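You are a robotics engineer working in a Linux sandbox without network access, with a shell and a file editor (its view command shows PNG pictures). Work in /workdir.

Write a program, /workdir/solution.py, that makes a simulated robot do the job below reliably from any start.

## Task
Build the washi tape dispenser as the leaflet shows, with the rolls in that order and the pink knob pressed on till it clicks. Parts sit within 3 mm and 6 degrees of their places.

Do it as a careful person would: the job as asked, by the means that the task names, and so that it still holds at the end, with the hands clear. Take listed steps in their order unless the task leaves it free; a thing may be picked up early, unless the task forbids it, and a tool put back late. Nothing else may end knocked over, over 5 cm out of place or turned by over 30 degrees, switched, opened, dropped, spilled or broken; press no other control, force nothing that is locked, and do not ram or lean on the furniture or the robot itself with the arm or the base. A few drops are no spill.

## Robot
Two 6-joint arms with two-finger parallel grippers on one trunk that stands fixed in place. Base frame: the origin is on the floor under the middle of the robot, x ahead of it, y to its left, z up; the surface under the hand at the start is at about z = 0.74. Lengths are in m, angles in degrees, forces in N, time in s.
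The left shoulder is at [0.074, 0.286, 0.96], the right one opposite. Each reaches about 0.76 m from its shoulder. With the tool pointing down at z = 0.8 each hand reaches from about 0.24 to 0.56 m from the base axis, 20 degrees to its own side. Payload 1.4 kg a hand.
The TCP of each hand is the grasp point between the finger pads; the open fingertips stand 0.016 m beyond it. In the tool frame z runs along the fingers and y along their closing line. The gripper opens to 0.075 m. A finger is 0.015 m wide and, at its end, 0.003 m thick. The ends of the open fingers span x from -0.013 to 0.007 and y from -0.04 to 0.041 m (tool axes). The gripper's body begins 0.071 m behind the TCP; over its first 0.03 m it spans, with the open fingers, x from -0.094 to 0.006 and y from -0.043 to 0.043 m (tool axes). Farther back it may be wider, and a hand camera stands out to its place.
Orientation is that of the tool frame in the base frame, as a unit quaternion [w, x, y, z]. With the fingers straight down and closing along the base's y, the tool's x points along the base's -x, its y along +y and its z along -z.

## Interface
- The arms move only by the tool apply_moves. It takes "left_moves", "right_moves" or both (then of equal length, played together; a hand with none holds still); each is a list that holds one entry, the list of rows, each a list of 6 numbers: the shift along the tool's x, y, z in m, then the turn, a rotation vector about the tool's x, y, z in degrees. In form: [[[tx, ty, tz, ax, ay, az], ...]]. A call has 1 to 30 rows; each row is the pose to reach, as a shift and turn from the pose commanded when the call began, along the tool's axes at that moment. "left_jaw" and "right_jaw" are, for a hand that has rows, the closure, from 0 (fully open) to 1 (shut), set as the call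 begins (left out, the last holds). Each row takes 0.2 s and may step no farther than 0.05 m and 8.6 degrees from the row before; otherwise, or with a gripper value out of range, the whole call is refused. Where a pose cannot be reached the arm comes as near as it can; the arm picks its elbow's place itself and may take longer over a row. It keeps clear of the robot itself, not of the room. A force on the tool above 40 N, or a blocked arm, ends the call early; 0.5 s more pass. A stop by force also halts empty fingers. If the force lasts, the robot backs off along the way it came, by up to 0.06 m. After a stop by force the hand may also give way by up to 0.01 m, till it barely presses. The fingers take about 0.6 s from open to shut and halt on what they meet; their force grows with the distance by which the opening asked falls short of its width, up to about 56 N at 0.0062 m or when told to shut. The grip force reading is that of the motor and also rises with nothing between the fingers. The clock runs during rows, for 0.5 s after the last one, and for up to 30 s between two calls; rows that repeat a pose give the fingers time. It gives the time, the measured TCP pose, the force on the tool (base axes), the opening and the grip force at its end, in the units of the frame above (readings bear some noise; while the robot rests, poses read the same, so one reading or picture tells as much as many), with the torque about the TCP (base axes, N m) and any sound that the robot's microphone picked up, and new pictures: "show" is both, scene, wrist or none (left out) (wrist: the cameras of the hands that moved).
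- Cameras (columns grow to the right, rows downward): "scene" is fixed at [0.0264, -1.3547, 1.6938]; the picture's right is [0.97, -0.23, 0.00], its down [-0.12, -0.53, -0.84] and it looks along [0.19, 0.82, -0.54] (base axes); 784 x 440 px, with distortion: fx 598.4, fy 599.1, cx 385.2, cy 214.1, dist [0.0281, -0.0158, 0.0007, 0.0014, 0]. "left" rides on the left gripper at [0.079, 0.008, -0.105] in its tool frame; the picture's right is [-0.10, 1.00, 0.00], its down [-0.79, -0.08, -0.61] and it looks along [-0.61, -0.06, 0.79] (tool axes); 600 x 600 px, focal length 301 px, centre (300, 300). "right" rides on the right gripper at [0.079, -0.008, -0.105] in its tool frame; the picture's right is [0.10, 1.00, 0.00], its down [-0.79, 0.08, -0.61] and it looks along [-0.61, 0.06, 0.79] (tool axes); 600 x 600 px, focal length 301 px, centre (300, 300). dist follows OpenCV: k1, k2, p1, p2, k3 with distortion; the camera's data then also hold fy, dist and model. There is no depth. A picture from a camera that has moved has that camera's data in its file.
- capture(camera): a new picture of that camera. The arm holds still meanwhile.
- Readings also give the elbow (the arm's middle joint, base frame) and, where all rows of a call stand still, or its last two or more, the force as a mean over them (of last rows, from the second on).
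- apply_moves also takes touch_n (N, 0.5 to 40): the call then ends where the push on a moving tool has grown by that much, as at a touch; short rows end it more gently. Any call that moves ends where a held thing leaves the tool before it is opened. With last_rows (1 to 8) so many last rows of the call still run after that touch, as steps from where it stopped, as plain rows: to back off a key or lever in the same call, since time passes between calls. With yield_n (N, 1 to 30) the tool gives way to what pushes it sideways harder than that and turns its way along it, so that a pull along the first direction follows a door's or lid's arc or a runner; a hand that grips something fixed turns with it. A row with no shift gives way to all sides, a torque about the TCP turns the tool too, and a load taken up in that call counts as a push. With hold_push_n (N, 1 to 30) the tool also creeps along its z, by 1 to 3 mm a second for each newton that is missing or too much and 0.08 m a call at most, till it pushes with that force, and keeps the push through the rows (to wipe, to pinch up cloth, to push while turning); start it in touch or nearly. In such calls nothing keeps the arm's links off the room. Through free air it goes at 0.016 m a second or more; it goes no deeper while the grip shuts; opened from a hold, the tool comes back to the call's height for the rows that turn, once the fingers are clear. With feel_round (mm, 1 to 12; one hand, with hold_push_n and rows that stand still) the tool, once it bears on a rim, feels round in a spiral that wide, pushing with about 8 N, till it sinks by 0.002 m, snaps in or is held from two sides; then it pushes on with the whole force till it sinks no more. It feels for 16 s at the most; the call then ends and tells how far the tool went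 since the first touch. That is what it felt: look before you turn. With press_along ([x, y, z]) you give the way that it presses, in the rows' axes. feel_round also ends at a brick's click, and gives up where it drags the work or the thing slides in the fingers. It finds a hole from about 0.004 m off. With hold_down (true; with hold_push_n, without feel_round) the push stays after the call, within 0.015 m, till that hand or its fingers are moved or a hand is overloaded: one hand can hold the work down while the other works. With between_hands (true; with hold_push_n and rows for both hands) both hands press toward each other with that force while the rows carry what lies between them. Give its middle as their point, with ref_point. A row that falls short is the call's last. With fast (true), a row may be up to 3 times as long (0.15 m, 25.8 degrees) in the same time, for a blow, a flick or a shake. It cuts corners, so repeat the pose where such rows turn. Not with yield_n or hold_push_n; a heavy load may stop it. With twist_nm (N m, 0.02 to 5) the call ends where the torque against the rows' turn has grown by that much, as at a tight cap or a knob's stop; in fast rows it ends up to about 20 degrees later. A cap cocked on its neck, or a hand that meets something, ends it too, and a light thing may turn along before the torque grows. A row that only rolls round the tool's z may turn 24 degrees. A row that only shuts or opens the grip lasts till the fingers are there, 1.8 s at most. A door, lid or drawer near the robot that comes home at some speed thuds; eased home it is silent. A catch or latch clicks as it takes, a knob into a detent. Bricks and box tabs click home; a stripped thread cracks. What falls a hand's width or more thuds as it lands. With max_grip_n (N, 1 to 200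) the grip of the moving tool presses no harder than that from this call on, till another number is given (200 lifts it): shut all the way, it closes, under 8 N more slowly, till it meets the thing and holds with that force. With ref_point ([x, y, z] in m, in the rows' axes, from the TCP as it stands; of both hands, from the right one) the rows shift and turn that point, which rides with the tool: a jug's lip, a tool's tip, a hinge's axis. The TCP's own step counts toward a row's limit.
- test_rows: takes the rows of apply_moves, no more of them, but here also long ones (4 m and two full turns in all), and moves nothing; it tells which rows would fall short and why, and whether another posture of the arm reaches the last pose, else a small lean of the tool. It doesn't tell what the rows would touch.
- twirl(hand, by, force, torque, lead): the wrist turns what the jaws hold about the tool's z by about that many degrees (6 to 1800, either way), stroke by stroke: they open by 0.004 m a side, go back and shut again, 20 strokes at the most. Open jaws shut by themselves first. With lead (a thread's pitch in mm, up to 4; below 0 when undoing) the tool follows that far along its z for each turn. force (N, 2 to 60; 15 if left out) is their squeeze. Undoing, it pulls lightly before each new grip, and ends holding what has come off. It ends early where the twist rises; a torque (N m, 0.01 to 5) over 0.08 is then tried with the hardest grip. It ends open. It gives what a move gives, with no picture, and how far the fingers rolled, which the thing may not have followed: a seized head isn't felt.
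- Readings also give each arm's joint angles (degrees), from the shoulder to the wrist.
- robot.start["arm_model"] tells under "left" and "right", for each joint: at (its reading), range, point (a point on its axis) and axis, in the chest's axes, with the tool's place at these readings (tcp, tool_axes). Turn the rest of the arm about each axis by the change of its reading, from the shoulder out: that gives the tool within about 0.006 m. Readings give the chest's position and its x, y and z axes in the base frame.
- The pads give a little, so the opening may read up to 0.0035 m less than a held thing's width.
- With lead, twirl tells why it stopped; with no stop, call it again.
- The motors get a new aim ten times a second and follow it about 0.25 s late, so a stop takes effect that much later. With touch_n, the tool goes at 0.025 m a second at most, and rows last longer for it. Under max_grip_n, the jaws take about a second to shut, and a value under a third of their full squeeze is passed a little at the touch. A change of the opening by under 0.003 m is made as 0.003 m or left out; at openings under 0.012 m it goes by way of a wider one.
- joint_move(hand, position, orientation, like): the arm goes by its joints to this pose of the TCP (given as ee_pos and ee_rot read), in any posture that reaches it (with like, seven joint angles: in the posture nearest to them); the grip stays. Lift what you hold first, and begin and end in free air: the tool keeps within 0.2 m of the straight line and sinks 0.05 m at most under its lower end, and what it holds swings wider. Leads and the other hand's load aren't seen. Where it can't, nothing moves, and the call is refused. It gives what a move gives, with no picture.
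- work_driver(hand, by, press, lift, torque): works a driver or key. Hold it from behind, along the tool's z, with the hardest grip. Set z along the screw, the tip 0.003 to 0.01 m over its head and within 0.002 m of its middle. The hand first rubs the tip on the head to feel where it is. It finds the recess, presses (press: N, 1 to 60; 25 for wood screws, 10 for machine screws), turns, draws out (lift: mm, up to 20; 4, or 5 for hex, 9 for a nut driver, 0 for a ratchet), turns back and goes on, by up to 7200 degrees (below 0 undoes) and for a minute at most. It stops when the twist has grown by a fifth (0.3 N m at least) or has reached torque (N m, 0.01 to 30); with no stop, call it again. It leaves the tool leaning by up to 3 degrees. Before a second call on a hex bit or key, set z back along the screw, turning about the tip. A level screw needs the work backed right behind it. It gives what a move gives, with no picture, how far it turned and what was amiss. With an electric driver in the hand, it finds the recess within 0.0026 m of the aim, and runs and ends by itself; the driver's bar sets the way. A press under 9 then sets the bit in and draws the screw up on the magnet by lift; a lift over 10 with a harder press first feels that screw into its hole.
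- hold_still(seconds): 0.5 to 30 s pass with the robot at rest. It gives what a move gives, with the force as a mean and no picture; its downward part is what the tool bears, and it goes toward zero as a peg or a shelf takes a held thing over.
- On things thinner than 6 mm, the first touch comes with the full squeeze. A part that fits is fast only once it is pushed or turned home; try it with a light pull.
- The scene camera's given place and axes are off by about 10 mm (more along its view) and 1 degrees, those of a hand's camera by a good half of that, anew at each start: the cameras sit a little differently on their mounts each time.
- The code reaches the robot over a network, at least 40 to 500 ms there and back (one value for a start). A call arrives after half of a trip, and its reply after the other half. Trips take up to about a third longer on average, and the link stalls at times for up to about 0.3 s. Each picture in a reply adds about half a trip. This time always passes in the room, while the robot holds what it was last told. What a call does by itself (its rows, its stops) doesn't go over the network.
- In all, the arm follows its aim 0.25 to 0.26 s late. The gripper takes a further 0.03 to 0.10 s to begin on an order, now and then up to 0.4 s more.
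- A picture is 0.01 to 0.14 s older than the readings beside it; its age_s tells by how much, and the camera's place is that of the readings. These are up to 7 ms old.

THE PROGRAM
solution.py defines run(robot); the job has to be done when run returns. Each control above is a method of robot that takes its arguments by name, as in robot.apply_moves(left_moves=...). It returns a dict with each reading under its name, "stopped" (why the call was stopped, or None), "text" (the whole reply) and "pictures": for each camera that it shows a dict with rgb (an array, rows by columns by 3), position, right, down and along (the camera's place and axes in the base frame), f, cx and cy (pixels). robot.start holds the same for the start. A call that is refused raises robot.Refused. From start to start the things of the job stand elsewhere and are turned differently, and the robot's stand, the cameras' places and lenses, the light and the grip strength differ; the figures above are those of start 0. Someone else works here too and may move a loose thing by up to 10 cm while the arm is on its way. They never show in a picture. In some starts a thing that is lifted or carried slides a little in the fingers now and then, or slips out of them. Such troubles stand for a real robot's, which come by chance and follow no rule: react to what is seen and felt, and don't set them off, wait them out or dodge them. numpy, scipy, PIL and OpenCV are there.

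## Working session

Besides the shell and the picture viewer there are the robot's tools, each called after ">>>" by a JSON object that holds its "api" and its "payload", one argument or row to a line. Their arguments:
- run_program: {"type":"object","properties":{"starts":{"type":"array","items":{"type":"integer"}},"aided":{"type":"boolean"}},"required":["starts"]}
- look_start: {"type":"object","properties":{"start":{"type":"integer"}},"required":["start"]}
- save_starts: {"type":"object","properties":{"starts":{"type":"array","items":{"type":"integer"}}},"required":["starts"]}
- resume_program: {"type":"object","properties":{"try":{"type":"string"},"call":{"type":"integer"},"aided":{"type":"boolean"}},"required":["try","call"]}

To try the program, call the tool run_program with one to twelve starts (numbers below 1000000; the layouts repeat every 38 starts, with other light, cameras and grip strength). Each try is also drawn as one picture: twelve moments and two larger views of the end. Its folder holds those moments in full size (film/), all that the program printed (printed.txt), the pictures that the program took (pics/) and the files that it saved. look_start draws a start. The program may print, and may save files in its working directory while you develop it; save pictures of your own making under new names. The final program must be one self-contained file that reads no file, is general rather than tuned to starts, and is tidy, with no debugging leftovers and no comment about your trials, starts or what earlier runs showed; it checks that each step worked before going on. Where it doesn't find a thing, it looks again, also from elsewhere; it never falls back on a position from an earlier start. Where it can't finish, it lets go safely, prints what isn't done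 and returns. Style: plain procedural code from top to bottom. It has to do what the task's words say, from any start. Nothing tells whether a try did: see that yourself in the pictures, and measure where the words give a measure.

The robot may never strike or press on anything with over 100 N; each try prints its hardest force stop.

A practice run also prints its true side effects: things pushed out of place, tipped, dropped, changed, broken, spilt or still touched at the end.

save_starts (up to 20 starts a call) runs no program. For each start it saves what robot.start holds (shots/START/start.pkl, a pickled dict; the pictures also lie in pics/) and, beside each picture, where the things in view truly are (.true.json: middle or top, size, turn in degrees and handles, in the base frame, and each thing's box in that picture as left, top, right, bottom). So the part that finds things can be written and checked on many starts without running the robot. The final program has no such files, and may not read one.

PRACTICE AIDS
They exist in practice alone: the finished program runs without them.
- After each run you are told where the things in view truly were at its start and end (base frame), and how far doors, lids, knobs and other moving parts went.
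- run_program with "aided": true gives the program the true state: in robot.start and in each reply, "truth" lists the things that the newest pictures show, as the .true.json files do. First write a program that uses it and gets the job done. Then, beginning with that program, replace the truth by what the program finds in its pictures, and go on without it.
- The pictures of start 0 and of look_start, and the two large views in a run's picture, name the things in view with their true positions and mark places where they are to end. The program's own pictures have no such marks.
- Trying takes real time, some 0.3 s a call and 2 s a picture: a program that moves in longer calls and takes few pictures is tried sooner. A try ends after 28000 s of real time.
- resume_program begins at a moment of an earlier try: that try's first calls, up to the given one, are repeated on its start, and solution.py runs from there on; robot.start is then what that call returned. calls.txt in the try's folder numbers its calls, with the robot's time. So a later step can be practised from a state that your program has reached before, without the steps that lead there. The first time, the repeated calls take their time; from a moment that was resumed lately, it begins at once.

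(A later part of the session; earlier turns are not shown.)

View /workdir/v/m.jpg

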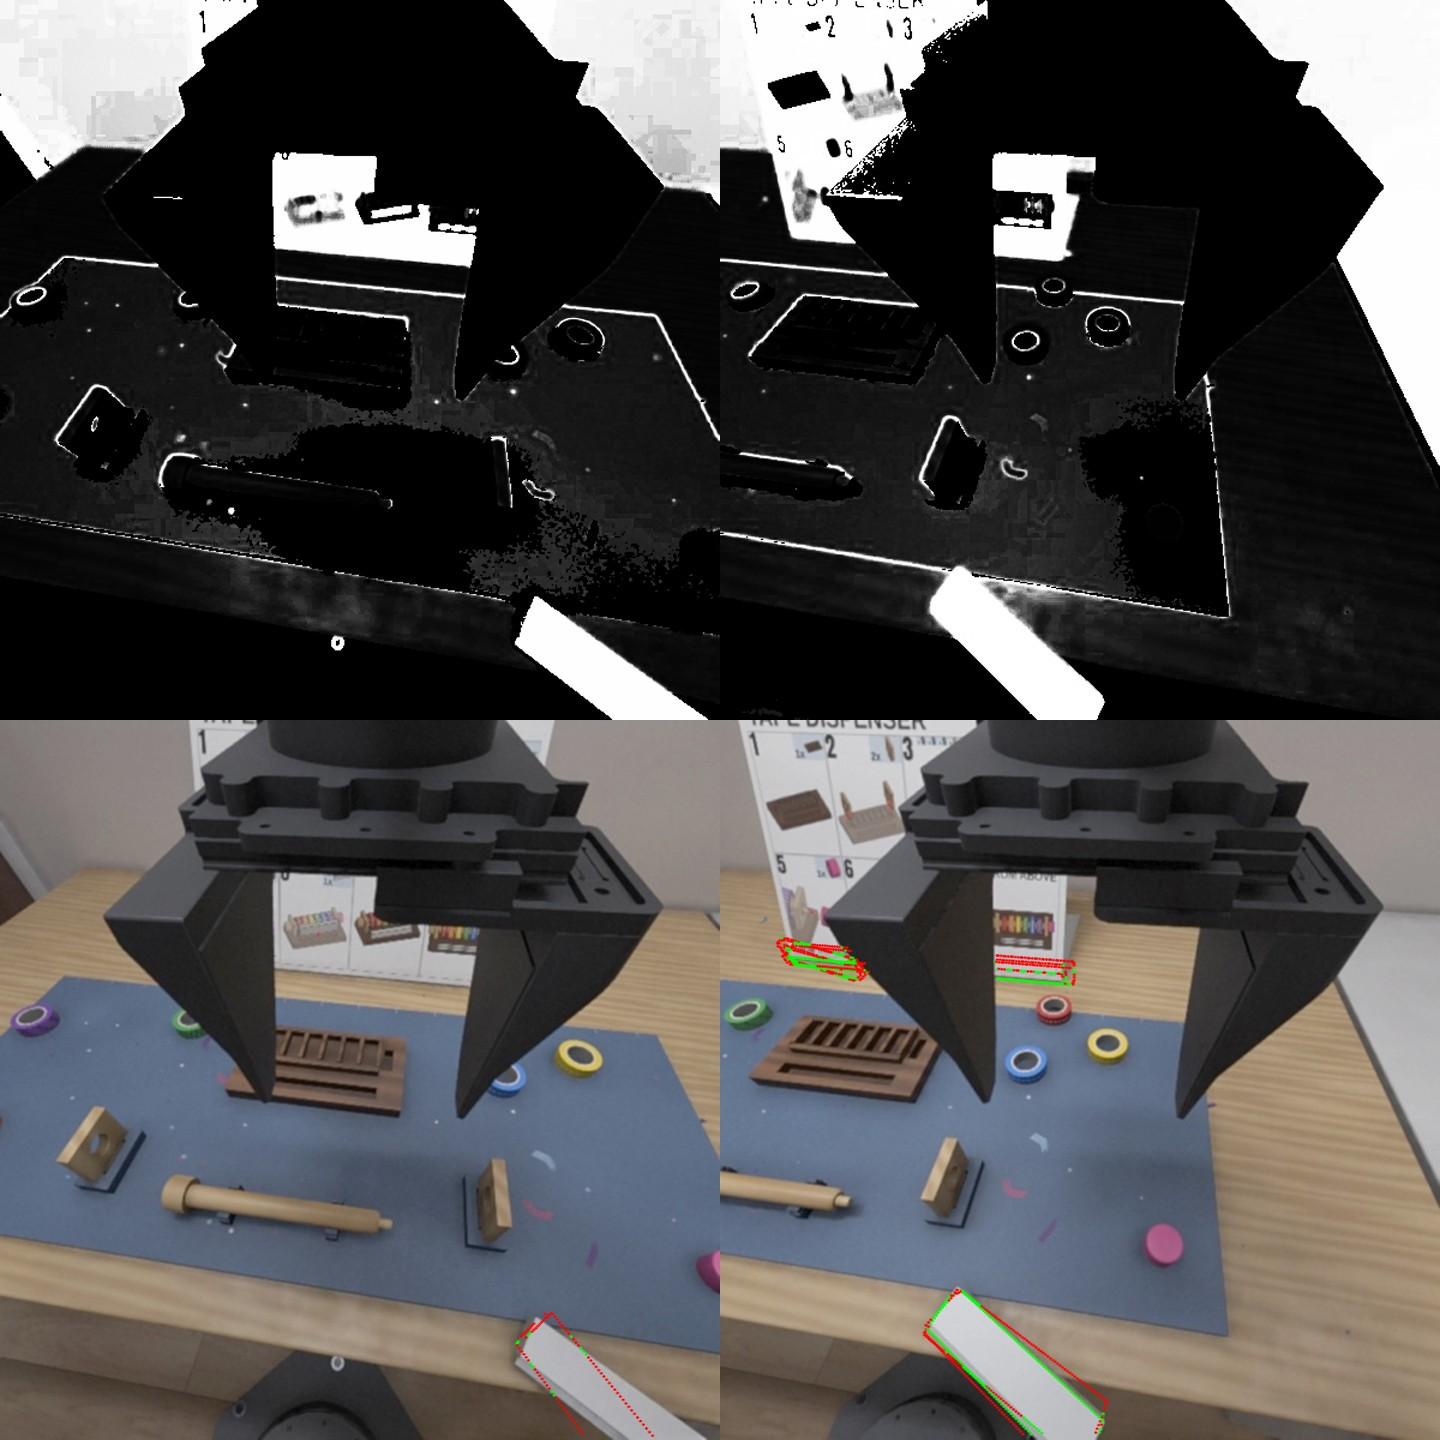

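```bash
cd /workdir && wc -l src/*.py && cat src/f_survey.py
```

```text
  117 src/a_math.py
  137 src/b_shapes.py
  120 src/c_parts.py
  289 src/d_world.py
  250 src/e_vision.py
  222 src/f_survey.py
  160 src/g_plan.py
  577 src/h_hands.py
   39 src/z_debug.py
 1911 total


# ---------------------------------------------------------------- calibration
# The readings are off by joint offsets, a shifted foot and a shifted camera. The open fingers in the picture tell
# where the camera sits, and pictures of the dispenser's base from several sides tell the rest.

def begin(robot):
    start = robot.start
    for hand in HANDS:
        axes, picture = start["arm_model"][hand]["point"], start["pictures"][hand]
        foot = shift(*(np.array(start["chest position"]) + [axes[0][0], axes[0][1], axes[1][2]]))
        mount = inv(read_pose(start, hand)) @ read_camera(picture)
        arms[hand] = dict(foot=foot, true_foot=foot, offsets=np.zeros(6), mount=mount, given_mount=mount, q=np.zeros(6),
                          park=angles(inv(foot) @ shift(0.28, 0.47 * SIDE[hand], 0.97) @ DOWN), views=[])
    note(start)
    kinds = {"base": BASE, "dowel": DOWEL, "left cheek": CHEEK, "right cheek": CHEEK, "bar": BAR, "knob": KNOB, **ROLLS}
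    things.update({name: dict(kind=what, on=None, pose=None, last=shift(0.4, 0, BOARD_TOP), tried=[]) for name, what in kinds.items()})
    fixtures[:] = [(PLATFORM, shift(z=arms["left"]["foot"][2, 3])), (TABLE, shift(0.6, 0, BOARD_TOP))]
    for hand in HANDS:
        take_aim(robot, hand)


def place_base(T):
    things["base"].update(pose=T, seen=True)
    fixtures[2:] = [(BOARD, T)] + [(LEAFLET_ROOM, T @ shift(0.145, y, -BOARD_THICKNESS)) for y in (-0.2, 0.2)]


def rough_base(view, expected):
    """The base's pose in a view whose camera may be some degrees off."""
    X = inv(view["camera"]) @ expected
    sight = X[:3, 3] / np.linalg.norm(X[:3, 3])
    grid = np.arange(-0.17, 0.171, 0.012)
    turns = products(products(turn(0, grid), turn(1, grid)), np.array([pose(np.r_[0, 0, 0, sight * a * DEG]) for a in (-7, -3.5, 0, 3.5, 7)]))
    others = surroundings(view, "base")[-6:]
    ranges = shift(*np.outer(X[:3, 3], (-0.12, -0.06, 0, 0.06, 0.12))) @ X
    best = best_of(view, BASE["solids"], expected, view["camera"] @ products(turns, ranges), [(BOARD, expected)] + others), 0
    for pockets in (0, 0, 1, -1):
        start = best[0] @ shift(y=pockets * POCKET_PITCH)
        found = fit(view, BASE["solids"], start, [(BOARD, start)] + others, (30, 30, 30, 6, 6, 6), reaches=(16, 10, 6, 3, 3))
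        best = max(best, found, key=lambda item: item[1])
        if best[1] > 0.93:
            break
    return best


def look_from(robot, hand, T):
    """The view from a tool pose, or None if the arm does not get there."""
    try:
        travel(robot, hand, T)
    except Failed:
        return None
    return snap(robot, hand)


def find_base(robot, hand):
    for x, y, pitch in ((0.38, 0.06, 18), (0.46, 0.0, 25), (0.36, 0.2, 15), (0.3, -0.03, 10)):
        view = look_from(robot, hand, shift(x, y * SIDE[hand], 0.98) @ ry(-pitch) @ DOWN)
        if view is None:
            continue
        found = [rough_base(view, T) for _, T in guesses(view, BASE, shift(z=BOARD_TOP), range(-10, 11, 5), 2)]
        T, share = max(found, key=lambda item: item[1], default=(None, 0))
        log("first base view", share)
        if share > 0.8:
            arms[hand]["views"].append(dict(view, base=inv(view["camera"]) @ T))
            return T
    raise Failed("the dispenser's base is not in sight")


def base_views(hand, count):
    """Tool poses that show the base, as unlike each other as the arm allows."""
    turns = products(products(rz(np.arange(-100, 101, 20)), ry(-np.arange(-10, 51, 15))), rx([-25, 0, 25]) @ DOWN)
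    tools = shift(*things["base"]["pose"][:3, 3]) @ products(turns, shift(x=[-0.015, -0.03], z=[-0.12, -0.19]))
    q = angles_for(hand, tools)
    q = q[(leeway(hand, q) > 8) & (tools[:, 2, 3] > BOARD_TOP + 0.10)]
    q = q[arm_clearance(hand, q, FULL_OPENING, obstacles(hand)) > 0.025]
    chosen = [arms[hand]["q"]]
    for _ in range(count):
        chosen.append(q[np.linalg.norm((q[:, None] - chosen) * [2, 1, 1, 1, 1.5, 0.7], axis=2).min(1).argmax()])
    return tool_at(hand, np.array(sorted(chosen[1:], key=lambda q: q[5])))


def calibrate_mount(hand, views):
    """The camera's place on the hand, from the fingers' outline in the mean of some views."""
    arm = arms[hand]
    view = dict(views[0], image=np.mean([view["image"] for view in views], 0), camera=arm["given_mount"])
    shapes = [[hull(body["corners"] / MM + [0, s * view["width"] / 2 / MM, 0]) for body in FINGERS[s]] for s in (1, -1)]
    tips, roots = [[solid(shape, BLACK) for finger in shapes for shape in finger[part]] for part in (slice(2), slice(2, 3))]
    across, along = np.arange(-14, 15) * MM, np.arange(-20, 21, 2) * MM
    shifts = view["camera"] @ shift(*np.meshgrid(across, across, along)).reshape(-1, 4, 4) @ inv(view["camera"])
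    T = best_of(view, tips, shift(), shifts, [(roots + PALM[:1], shift())])
    T, share = fit(view, tips, shift(), [(roots + PALM[:1], T)], (6, 6, 8, 0.4, 0.4, 0.4), reaches=(5, 3, 3), start=T)
    arm["finger_mount"] = inv(T) @ arm["given_mount"] if share > 0.5 else None
    log("mount", hand, share, unpose(inv(arm["given_mount"]) @ inv(T) @ arm["given_mount"]) / ([MM] * 3 + [DEG] * 3))


def calibrate():
    """Fits both arms' errors and the base's place to all views of the base."""
    base = things["base"]["pose"]
    scale = np.r_[np.tile([3 * DEG] * 6 + [9 * MM] * 3 + [0.4 * DEG] * 3 + [4 * MM] * 3 + [0.5 * DEG] * 3, 2), 0.1, 0.1, 10 * DEG]
    hands = [hand for hand in HANDS if arms[hand]["views"]]
    angles_seen = {hand: np.array([view["q"] for view in arms[hand]["views"]]) for hand in hands}
    bases_seen = {hand: np.array([view["base"] for view in arms[hand]["views"]]) for hand in hands}

    def adopt(x):
        for hand, errors in zip(HANDS, (x * scale)[:36].reshape(2, 3, 6)):
            arm = arms[hand]
            arm.update(offsets=errors[0], true_foot=arm["foot"] @ pose(errors[1]), mount=arm["given_mount"] @ pose(errors[2]))
        dx, dy, yaw = (x * scale)[36:]
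        return shift(base[0, 3] + dx, base[1, 3] + dy, BOARD_TOP) @ turn(2, yaw)

    def misfit(x):
        T, misses = adopt(x), [x]
        for hand in hands:
            arm = arms[hand]
            seen = tool_at(hand, angles_seen[hand]) @ arm["mount"] @ bases_seen[hand]
            misses.append((unpose(inv(T) @ seen) / ([1.0 * MM] * 3 + [0.3 * DEG] * 3)).ravel())
            if arm.get("finger_mount") is not None:
                misses.append(unpose(inv(arm["mount"]) @ arm["finger_mount"]) / ([0.7 * MM] * 3 + [0.3 * DEG] * 3))
        return np.concatenate(misses)

    result = least_squares(misfit, np.zeros(39), loss="soft_l1", f_scale=2.0, max_nfev=25)
    place_base(adopt(result.x))
    log("calibrated", np.sqrt(np.mean(result.fun[39:] ** 2)), things["base"]["pose"][:3, 3] / MM)


def calibrate_arm(robot, hand):
    arm = arms[hand]
    T = find_base(robot, hand)
    if things["base"]["pose"] is None:
        place_base(shift(T[0, 3], T[1, 3], BOARD_TOP))
    calibrate()
    views = []
    for target in base_views(hand, 6):
        view = look_from(robot, hand, target)
        if view is None:
            continue
        views.append(view)
        T, share = rough_base(view, things["base"]["pose"])
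        log("base view", share)
        if share > 0.8:
            arm["views"].append(dict(view, base=inv(view["camera"]) @ T))
            calibrate()
    calibrate_mount(hand, views)
    calibrate()


# ---------------------------------------------------------------- finding the parts

def measure(view, name, expected, spread, search=False, end_on=False):
    """A thing's pose near where it is expected, or with search farther off, and from 0 to 1 how surely it is there."""
    what, others = things[name]["kind"], surroundings(view, name)
    T, share = fit(view, what["solids"], expected, others, spread, reaches=(8, 5, 3), end_on=end_on)
    if search and share < 0.9:
        wide = np.array(spread) * [2, 2, 1, 2.5, 2.5, 2]
        far, far_share = fit(view, what["solids"], expected, others, wide, reaches=(24, 16, 10, 5, 3), end_on=end_on)
        if far_share > share + 0.04:
            T, share = far, far_share
    in_sight, match = coloured(view, what, T, others)
    log("measure", name, share, in_sight, match, unpose(T @ shift(*-expected[:3, 3]) @ inv(expected @ shift(*-expected[:3, 3])))[3:] / DEG, (T - expected)[:3, 3] / MM)
    return T, share * min(1, match / (0.45 if what["hollow"] else 0.7)) * min(1, in_sight / 0.3)


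def sightings(views, name, rests, heights=(0,)):
    """Where the views seem to show a loose part: pairs of sureness and pose, the surest first."""
    what, found = things[name]["kind"], []
    scene = room(name)
    taken = [item for item in scene if any(item[0] is thing["kind"]["solids"] for thing in things.values())]
    for height in heights:
        for rest, yaws in rests:
            likely = [(score - 0.5 * distance(T, view["camera"]), view, T) for view in views
                      for score, T in guesses(view, what, shift(z=BOARD_TOP + height) @ rest, yaws, 4 if what["colour"] == WOOD else 2)
                      if (clearance(carry(T, what["inner"]), taken) < 0).mean() < 0.3
                      and clearance(carry(T, what["skin"]), scene).min() < 0.022]
            for _, view, T in sorted(likely, key=lambda item: -item[0])[:5]:
                T, sureness = measure(view, name, T, (10, 10, 1, 1, 1, 10))
                if 0.2 < sureness < 0.85:
                    tilted, tilted_sureness = measure(view, name, T, (10, 10, 8, 12, 12, 12))
                    if tilted_sureness > sureness + 0.08:
                        T, sureness = tilted, tilted_sureness - 0.08
                found.append((sureness, T))
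                if sureness > 0.85 and len(heights) == 1:
                    return found[-1:]
    log("sightings", name, [(round(s, 2), (T[:3, 3] / MM).round()) for s, T in sorted(found, key=lambda item: -item[0])[:4]])
    return sorted([item for item in found if item[0] > 0.35], key=lambda item: -item[0])


def overviews(robot, hand):
    """Views of this hand's side of the table."""
    x, y, _ = fixtures[2][1][:3, 3]
    views = [look_from(robot, hand, shift(min(x + ahead, 0.56), y + aside * SIDE[hand], 0.96) @ ry(-pitch) @ DOWN)
             for ahead, aside, pitch in ((-0.17, 0.06, 0), (-0.02, 0.22, 20), (-0.17, 0.28, 0))]
    return [view for view in views if view is not None]


def place_leaflet(views):
    base = where("base")
    places = shift(*np.meshgrid(np.arange(0.13, 0.23, 0.005), np.arange(-0.2, 0.2, 0.01)), -BOARD_THICKNESS)
    candidates = products(base @ places, rz(np.arange(-12, 13, 2)))
    scores = sum(edge_scores(view, LEAFLET, base @ shift(0.18, 0, -BOARD_THICKNESS), candidates, surroundings(view)[:-3]) for view in views)
    fixtures[3:] = [(LEAFLET_ROOM, candidates[np.argmax(scores)])]
    log("leaflet", dp(inv(base) @ fixtures[3][1]))


def survey(robot):
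    views = []
    for hand in HANDS:
        park(robot, OTHER[hand])
        calibrate_arm(robot, hand)
        views += overviews(robot, hand)
    for view in views:
        view["camera"] = tool_at(view["hand"], view["q"]) @ arms[view["hand"]]["mount"]
    place_leaflet(views)
    for name, thing in list(things.items())[1:]:
        thing["pose"] = next((T for sureness, T in sightings(views, name, thing["kind"]["rests"]) if sureness > 0.55), None)
        log("spot", name, None if thing["pose"] is None else thing["pose"][:3, 3] / MM)
    cheeks = [things[hand + " cheek"] for hand in HANDS]
    if all(cheek["pose"] is not None for cheek in cheeks) and cheeks[0]["pose"][1, 3] < cheeks[1]["pose"][1, 3]:
        cheeks[0]["pose"], cheeks[1]["pose"] = cheeks[1]["pose"], cheeks[0]["pose"]
    for name, stand in (("left cheek", CHEEK_HOLDER), ("right cheek", CHEEK_HOLDER), ("dowel", DOWEL_RESTS)):
        if things[name]["pose"] is not None:
            T = where(name)
            fixtures.append((stand, shift(*T[:3, 3]) @ turn(2, np.arctan2(-T[0, 1], T[1, 1]))))
```

```bash
cd /workdir && cat src/e_vision.py && cat t_bar.py
```

```text
# ---------------------------------------------------------------- seeing

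def view_from(picture, hand):
    arm = arms[hand]
    image = cv2.GaussianBlur(picture["rgb"].astype(np.float32), (0, 0), 0.6)
    return dict(image=image, f=picture["f"], centre=np.array([picture["cx"], picture["cy"]]) - 0.5, hand=hand,
                q=arm["q"], width=arm["width"], camera=tool(hand) @ arm["mount"])


def snap(robot, hand):
    """A view from the hand's camera, taken with the arm at rest."""
    for _ in range(4):
        before = arms[hand]["motors"]
        reply = send(robot, hand, [arms[hand]["aim"]], rest=0, show="wrist")
        if abs(arms[hand]["motors"] - before).max() < 0.4 * DEG:
            break
        log("still moving", (arms[hand]["motors"] - before) / DEG)
    return log_view(view_from(reply["pictures"][hand], hand))


def pixels(view, points):
    """Pixels of points given in the camera's frame."""
    return points[..., :2] / np.maximum(points[..., 2:], MM) * view["f"] + view["centre"]


def rays_through(view, uv):
    rays = np.c_[(uv - view["centre"]) / view["f"], np.ones(len(uv))] @ view["camera"][:3, :3].T
    return rays / np.linalg.norm(rays, axis=1, keepdims=True)


def in_picture(view, uv, border=0):
    return ((uv >= border) & (uv <= np.array(view["image"].shape[1::-1]) - 1 - border)).all(-1)


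def sample(image, uv):
    uv = np.clip(np.rint(uv), 0, np.array(image.shape[1::-1]) - 1).astype(int)
    return image[uv[..., 1], uv[..., 0]]


def surroundings(view, *without):
    """What else the view shows: the room, the camera's own hand and the other arm."""
    hand = view["hand"]
    other = arms[OTHER[hand]]
    own = hand_scene(tool_at(hand, view["q"]), view["width"])[:2] + [(PALM[:1], tool_at(hand, view["q"]))]
    return [item for item in room(*without) if item[0] is not LEAFLET_ROOM] + own + hand_scene(tool(OTHER[hand]), other["width"])


def edges(view, solids, T, others, gap=2 * MM):
    """Points on the edges that should show, their normals in the picture and the step of log colour across them."""
    X, eye = inv(view["camera"]) @ T, view["camera"][:3, 3]
    points, tangents = outline(solids, gap, inv(X)[:3, 3])
    seen = carry(X, points)
    uv = pixels(view, seen)
    along = pixels(view, carry(X, points + 0.1 * MM * tangents)) - uv
    length = np.linalg.norm(along, axis=1)
    spaced = np.diff(np.floor(np.cumsum(np.minimum(length * gap / (0.1 * MM) / 2, 1)) + 0.5), prepend=0) > 0
    keep = spaced & (seen[:, 2] > 0.03) & in_picture(view, uv, 4) & (length * seen[:, 2] > 0.02 * MM * view["f"])
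    points, seen, uv, normals = points[keep], seen[keep], uv[keep], along[keep, ::-1] * [-1, 1] / length[keep, None]
    scene = [(solids, T)] + others
    keep = cast(scene, eye, rays_through(view, uv))[0] > np.linalg.norm(seen, axis=1) - MM
    points, uv, normals = points[keep], uv[keep], normals[keep]
    beside = uv + np.array([-3, -0.75, 0.75, 3])[:, None, None] * normals
    rays = rays_through(view, beside.reshape(-1, 2))
    depth, colour, owner = cast(scene, eye, rays)
    x, y, z = carry(inv(tool_at(view["hand"], view["q"])), eye + rays * np.minimum(depth, 1)[:, None]).T
    colour -= 1.3 * ((owner == 0) & (view["width"] < 0.02) & (abs(y) < 0.01) & (abs(x + 0.04) < 0.03) & (abs(z) < 0.025))[:, None]
    steps = np.diff(colour.reshape(4, -1, 3), axis=0)
    size = np.linalg.norm(steps, axis=2)
    keep = (size[1] > 0.25) & (size[[0, 2]].max(0) < 0.5 * size[1]) & (owner.reshape(4, -1)[1:3] == 0).any(0)
    return points[keep], normals[keep], steps[1, keep]


def edge_hits(view, uv, normals, steps, reach):
    """Along each normal: where the picture has steps of the expected kind, and how strong they are."""
    offsets = np.arange(-reach - 1, reach + 2.0)
    profile = 0
    for aside in (-1.5, 0, 1.5):
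        line = (uv + aside * normals[:, ::-1] * [1, -1])[:, None] + offsets[:, None] * normals[:, None]
        profile += cv2.remap(view["image"], line.astype(np.float32), None, cv2.INTER_LINEAR, borderMode=cv2.BORDER_REPLICATE) / 3
    level = cv2.blur(profile, (9, 1), borderType=cv2.BORDER_REPLICATE)[:, 1:-1] if reach > 5 else profile.mean(1, keepdims=True)
    change = (profile[:, 2:] - profile[:, :-2]) / (level + 8)
    wanted = steps - 0.8 * steps.mean(1, keepdims=True)
    wanted /= np.linalg.norm(wanted, axis=1, keepdims=True)
    size = np.linalg.norm(change, axis=2)
    strength = np.sqrt(np.maximum(np.einsum("nlc,nc->nl", change, wanted), 0) * size)
    a, b, c = strength[:, :-2], strength[:, 1:-1], strength[:, 2:]
    peak = (b > a) & (b >= c) & (b > 0.06) & (b > 0.45 * size[:, 1:-1])
    return (offsets[2:-2] + peak * 0.5 * (a - c) / np.minimum(a - 2 * b + c, -1e-6),
            np.minimum(peak * b / (0.35 * np.linalg.norm(steps, axis=1, keepdims=True)), 1))


def fit(view, solids, expected, others, spread, axes=np.eye(4), reaches=(14, 6, 3), start=None, end_on=False):
    """Moves a model onto its edges in the picture. The spread (mm, degrees) about the expected pose is along the axes.

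    A rod that is seen end on is not moved along or about its axis. Returns the pose and the share of its edges that were found.
    """
    turned = np.kron(np.eye(2), axes[:3, :3].T @ expected[:3, :3])
    prior = turned.T @ np.diag((np.array(spread) * ([MM] * 3 + [DEG] * 3)) ** -2.0) @ turned
    prior += np.diag([0, MM**-2, 0, 0, DEG**-2, 0]) * 25 * end_on
    T = expected if start is None else start
    to_camera = inv(view["camera"])
    for reach in reaches:
        points, normals, steps = edges(view, solids, T, others)
        if len(points) < 10:
            return expected, 0.0
        uv = pixels(view, carry(to_camera @ T, points))
        places, strengths = edge_hits(view, uv, normals, steps, reach)
        each = np.arange(len(points))
        for width in np.geomspace(0.7 * reach, max(1, reach / 6), 6):
            X = to_camera @ T
            seen = carry(X, points)
            misses = places - ((pixels(view, seen) - uv) * normals).sum(1, keepdims=True)
            scores = strengths / (1 + (misses / width) ** 2) ** 2
            best = scores.argmax(1)
            miss, weight = misses[each, best], scores[each, best] / width**2
            pull = np.c_[normals, -(normals * seen[:, :2]).sum(1) / seen[:, 2]] * view["f"] / seen[:, 2:] @ X[:3, :3]
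            J = np.c_[pull, np.cross(points, pull)]
            T = T @ pose(np.linalg.solve(J.T @ (J * weight[:, None]) + prior, J.T @ (weight * miss) - prior @ unpose(inv(expected) @ T)))
    good = (abs(miss) < 1.2) & (strengths[each, best] > 0.2)
    log_fit(view, T, points, good)
    return T, float(good.mean())


def edge_scores(view, solids, T, candidates, others):
    """For many poses near T, how well the model's edges lie on the picture's."""
    level = np.log(cv2.GaussianBlur(view["image"], (0, 0), 2.4) + 10)
    slopes = np.stack([cv2.Sobel(level, -1, 1, 0), cv2.Sobel(level, -1, 0, 1)], -1).reshape(*level.shape[:2], 6) / 8
    points, normals, steps = edges(view, solids, T, others, 5 * MM)
    wanted = (steps[:, :, None] * normals[:, None]).reshape(-1, 6) / np.linalg.norm(steps, axis=1, keepdims=True)
    return np.concatenate([np.clip((sample(slopes, pixels(view, carry(batch, points))) * wanted).sum(2), 0, 0.07).sum(1)
                           for batch in np.array_split(inv(view["camera"]) @ candidates, len(candidates) // 500 + 1)])


def best_of(view, solids, T, candidates, others):
    scores = edge_scores(view, solids, T, candidates, others)
    return candidates[scores.argmax()] if scores.any() else T


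def levels(view):
    """The picture's log colours, with its colour cast taken out by the board's known colour."""
    if "levels" not in view:
        level = np.log(view["image"] + 5)
        uv = np.mgrid[10:600:20, 10:600:20].reshape(2, -1).T
        bare = abs(cast(surroundings(view), view["camera"][:3, 3], rays_through(view, uv))[1] - np.log(SLATE)).max(1) < 0.01
        if bare.sum() > 40:
            off = np.median(sample(level, uv[bare]) - np.log(np.array(SLATE) + 5), 0)
            level -= np.clip(off - off.mean(), -0.1, 0.1).astype(np.float32)
        view["levels"] = level
    return view["levels"]


def likeness(view, colour, shade=0.0):
    """For each pixel, from 0 to 1, how well it suits this colour; shade lets darker pixels pass."""
    if (colour, shade) not in view:
        own = np.log(np.array(colour, np.float32) + 5)
        strength = np.linalg.norm(own - own.mean())
        hue = (own - own.mean()) / strength
        difference = levels(view) - own
        brightness = difference.mean(2)
        along, across = difference @ hue, difference @ np.cross(hue, np.ones(3, np.float32) / 3**0.5)
        tint = (along / max(0.16, 0.42 * strength)) ** 2 + (across / 0.17) ** 2
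        darkest = {WHITE: -0.85, WOOD: -1.6}.get(colour, -1.3) - shade
        view[colour, shade] = (brightness > darkest) * (brightness < (0.3 if colour == WALNUT else 0.6)) / (1 + tint**3)
    return view[colour, shade]


def coloured(view, what, T, others):
    """The share of the thing that is in sight, and how well that part has its colour."""
    uv = pixels(view, carry(inv(view["camera"]) @ T, what["inner"][:150]))
    rays = rays_through(view, uv)
    _, colour, owner = cast([(what["solids"], T)] + others, view["camera"][:3, 3], rays)
    tint = colour - np.log(what["colour"])
    seen = in_picture(view, uv) & (owner == 0)
    own = seen & (np.ptp(tint, axis=1) < 0.01)
    if own.sum() < 6:
        return seen.mean(), 0.0
    return seen.mean(), np.average(sample(likeness(view, what["colour"], 0.6), uv[own]), weights=np.exp(3 * tint[own, 0]))


def guesses(view, what, rest, yaws, count):
    """Scores and poses, best first, at which the outline of a resting thing would enclose its colour in the picture."""
    match, eye = likeness(view, what["colour"]), view["camera"][:3, 3]
    size = what["inner"].std(0).max()
    stride = 3 if size < 0.04 else 4
    near = cv2.blur(match, (9, 9)) > 0.2
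    if what["hollow"]:
        near = cv2.morphologyEx(near.astype(np.uint8), cv2.MORPH_CLOSE, np.ones((91, 91), np.uint8)) > 0
    uv = np.argwhere(cv2.dilate(near.astype(np.uint8), np.ones((11, 11), np.uint8))[::stride, ::stride])[:, ::-1] * stride
    rays = rays_through(view, uv)
    rays = rays[rays[:, 2] < -0.25]
    spots = eye + rays * ((rest[2, 3] - eye[2]) / rays[:, 2:])
    spots += rays * (-BOARD_THICKNESS / rays[:, 2] * ~on_board(spots, 8 * MM))[:, None]
    spots = spots[may_lie(what, spots, eye)]
    spots = spots[::len(spots) // 4000 + 1]
    heights = what["inner"] @ rest[2, :3]
    probes = what["inner"][heights > (np.percentile(heights, 75) if what["hollow"] or what["colour"] == WHITE else -1)][:60]
    around = np.array([np.cos(np.arange(16) * np.pi / 8), np.sin(np.arange(16) * np.pi / 8)])
    corners = np.vstack([body["corners"] for body in what["solids"]])
    to_camera, found, chosen = inv(view["camera"]), [], []
    centres = carry(to_camera, spots)[:, None]
    for turned in rz(yaws) @ rest:
        R = to_camera[:3, :3] @ turned[:3, :3]
        score = sample(match, pixels(view, centres + probes @ R.T)).mean(1)
        likely = np.flatnonzero(score > 0.4)
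        rim = pixels(view, centres[likely] + corners @ R.T)
        ring = np.take_along_axis(rim, (rim @ around).argmax(1)[..., None], 1) + 3.5 * around.T
        score = score[likely] - 0.8 * np.where(in_picture(view, ring), sample(match, ring), 0.5).mean(1)
        found += [(score[k], shift(*(spots[likely[k]] - turned[:3, 3])) @ turned) for k in np.argsort(-score)[:30]]
    for score, T in sorted(found, key=lambda item: -item[0]):
        if score > 0.35 and len(chosen) < count and all(np.linalg.norm((T - U)[:3, 3]) > 2 * size for _, U in chosen):
            chosen.append((score, T))
    return chosen


def on_board(spots, margin=0.0):
    """Whether these points are over the board; all are, as long as its place is not known."""
    boards = [T for solids, T in fixtures if solids is BOARD]
    return outside(BOARD[0], carry(inv(boards[0]), spots) * [1, 1, 0] - [0, 0, 7 * MM]) < margin if boards else spots[:, 0] > 0


def may_lie(what, spots, eye):
    """Whether a thing may be seen at these points: not behind the leaflet, and on the board if it looks like the table."""
    x, y = spots[:, 0], spots[:, 1]
    if what is BASE:
        return (x > 0.3) & (x < 0.72) & (abs(y) < 0.35)
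    if what["colour"] == WOOD:
        return on_board(spots, 5 * MM)
    far = np.linalg.norm(spots - eye, axis=1)
    hidden = cast([item for item in fixtures if item[0] is LEAFLET_ROOM], eye, (spots - eye) / far[:, None])[0] < far
    return (x > 0.15) & (x < 0.85) & (abs(y) < 0.7) & ~hidden


def turned_round(view, name, T):
    """The knob and the lying bar look much the same either way round. Returns the other way's pose if that is the true one."""
    X = inv(view["camera"]) @ T
    eye, t = inv(X)[:3, 3], np.arange(24) * 15 * DEG
    if name == "knob" and abs(eye[1]) > 0.25 * np.linalg.norm(eye):
        rings = [np.c_[r * np.cos(t), np.full(24, 8.75 * np.sign(eye[1])), r * np.sin(t)] * MM for r in (1.5, 8)]
        middle, around = [np.median(sample(view["image"], pixels(view, carry(X, ring))).sum(1)) for ring in rings]
        if (middle < 0.78 * around) == (eye[1] < 0):
            return T @ rz(180)
    if name == "bar" and T[2, 2] < 0.7:
        (_, share), (other, other_share) = [fit(view, LYING_BAR, U, surroundings(view, name), (2, 2, 1, 2, 2, 2), reaches=(5, 3))
                                            for U in (T, T @ shift(z=5.5 * MM) @ rx(180))]
        log("ridge", share, other_share)
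        if other_share > share + 0.08:
            return other
    return None
exec(open('off.py').read())
run='053_start283'
views=[load(run,n) for n in (7,8,9,17,18,19)]
s=pickle.load(open(sorted(__import__('glob').glob(f'runs/{run}/state*.pkl'))[0],'rb'))
things.update({k:dict(t,kind=KINDS[k]) for k,t in s['things'].items()}); arms.update({h:dict(a) for h,a in s['arms'].items()}); fixtures[:]=[(globals()[k],T) for k,T in s['fixtures']]
things['bar']['pose']=None
for v in views: v['camera']=tool_at(v['hand'],v['q'])@arms[v['hand']]['mount']
for rest,yaws in BAR['rests']:
    for v in views:
        print(v['n'],[(round(s,2),(T[:3,3]/MM).round()) for s,T in guesses(v,BAR,shift(z=BOARD_TOP)@rest,yaws,3)])
VERB=True
sightings(views,'bar',BAR['rests'])
sheet([pic(v,1.2,im=np.repeat(likeness(v,WHITE)[...,None],3,2)*255,fits=False) for v in views[3::2]]+[pic(v,1.2) for v in views[3::2]],2)
```

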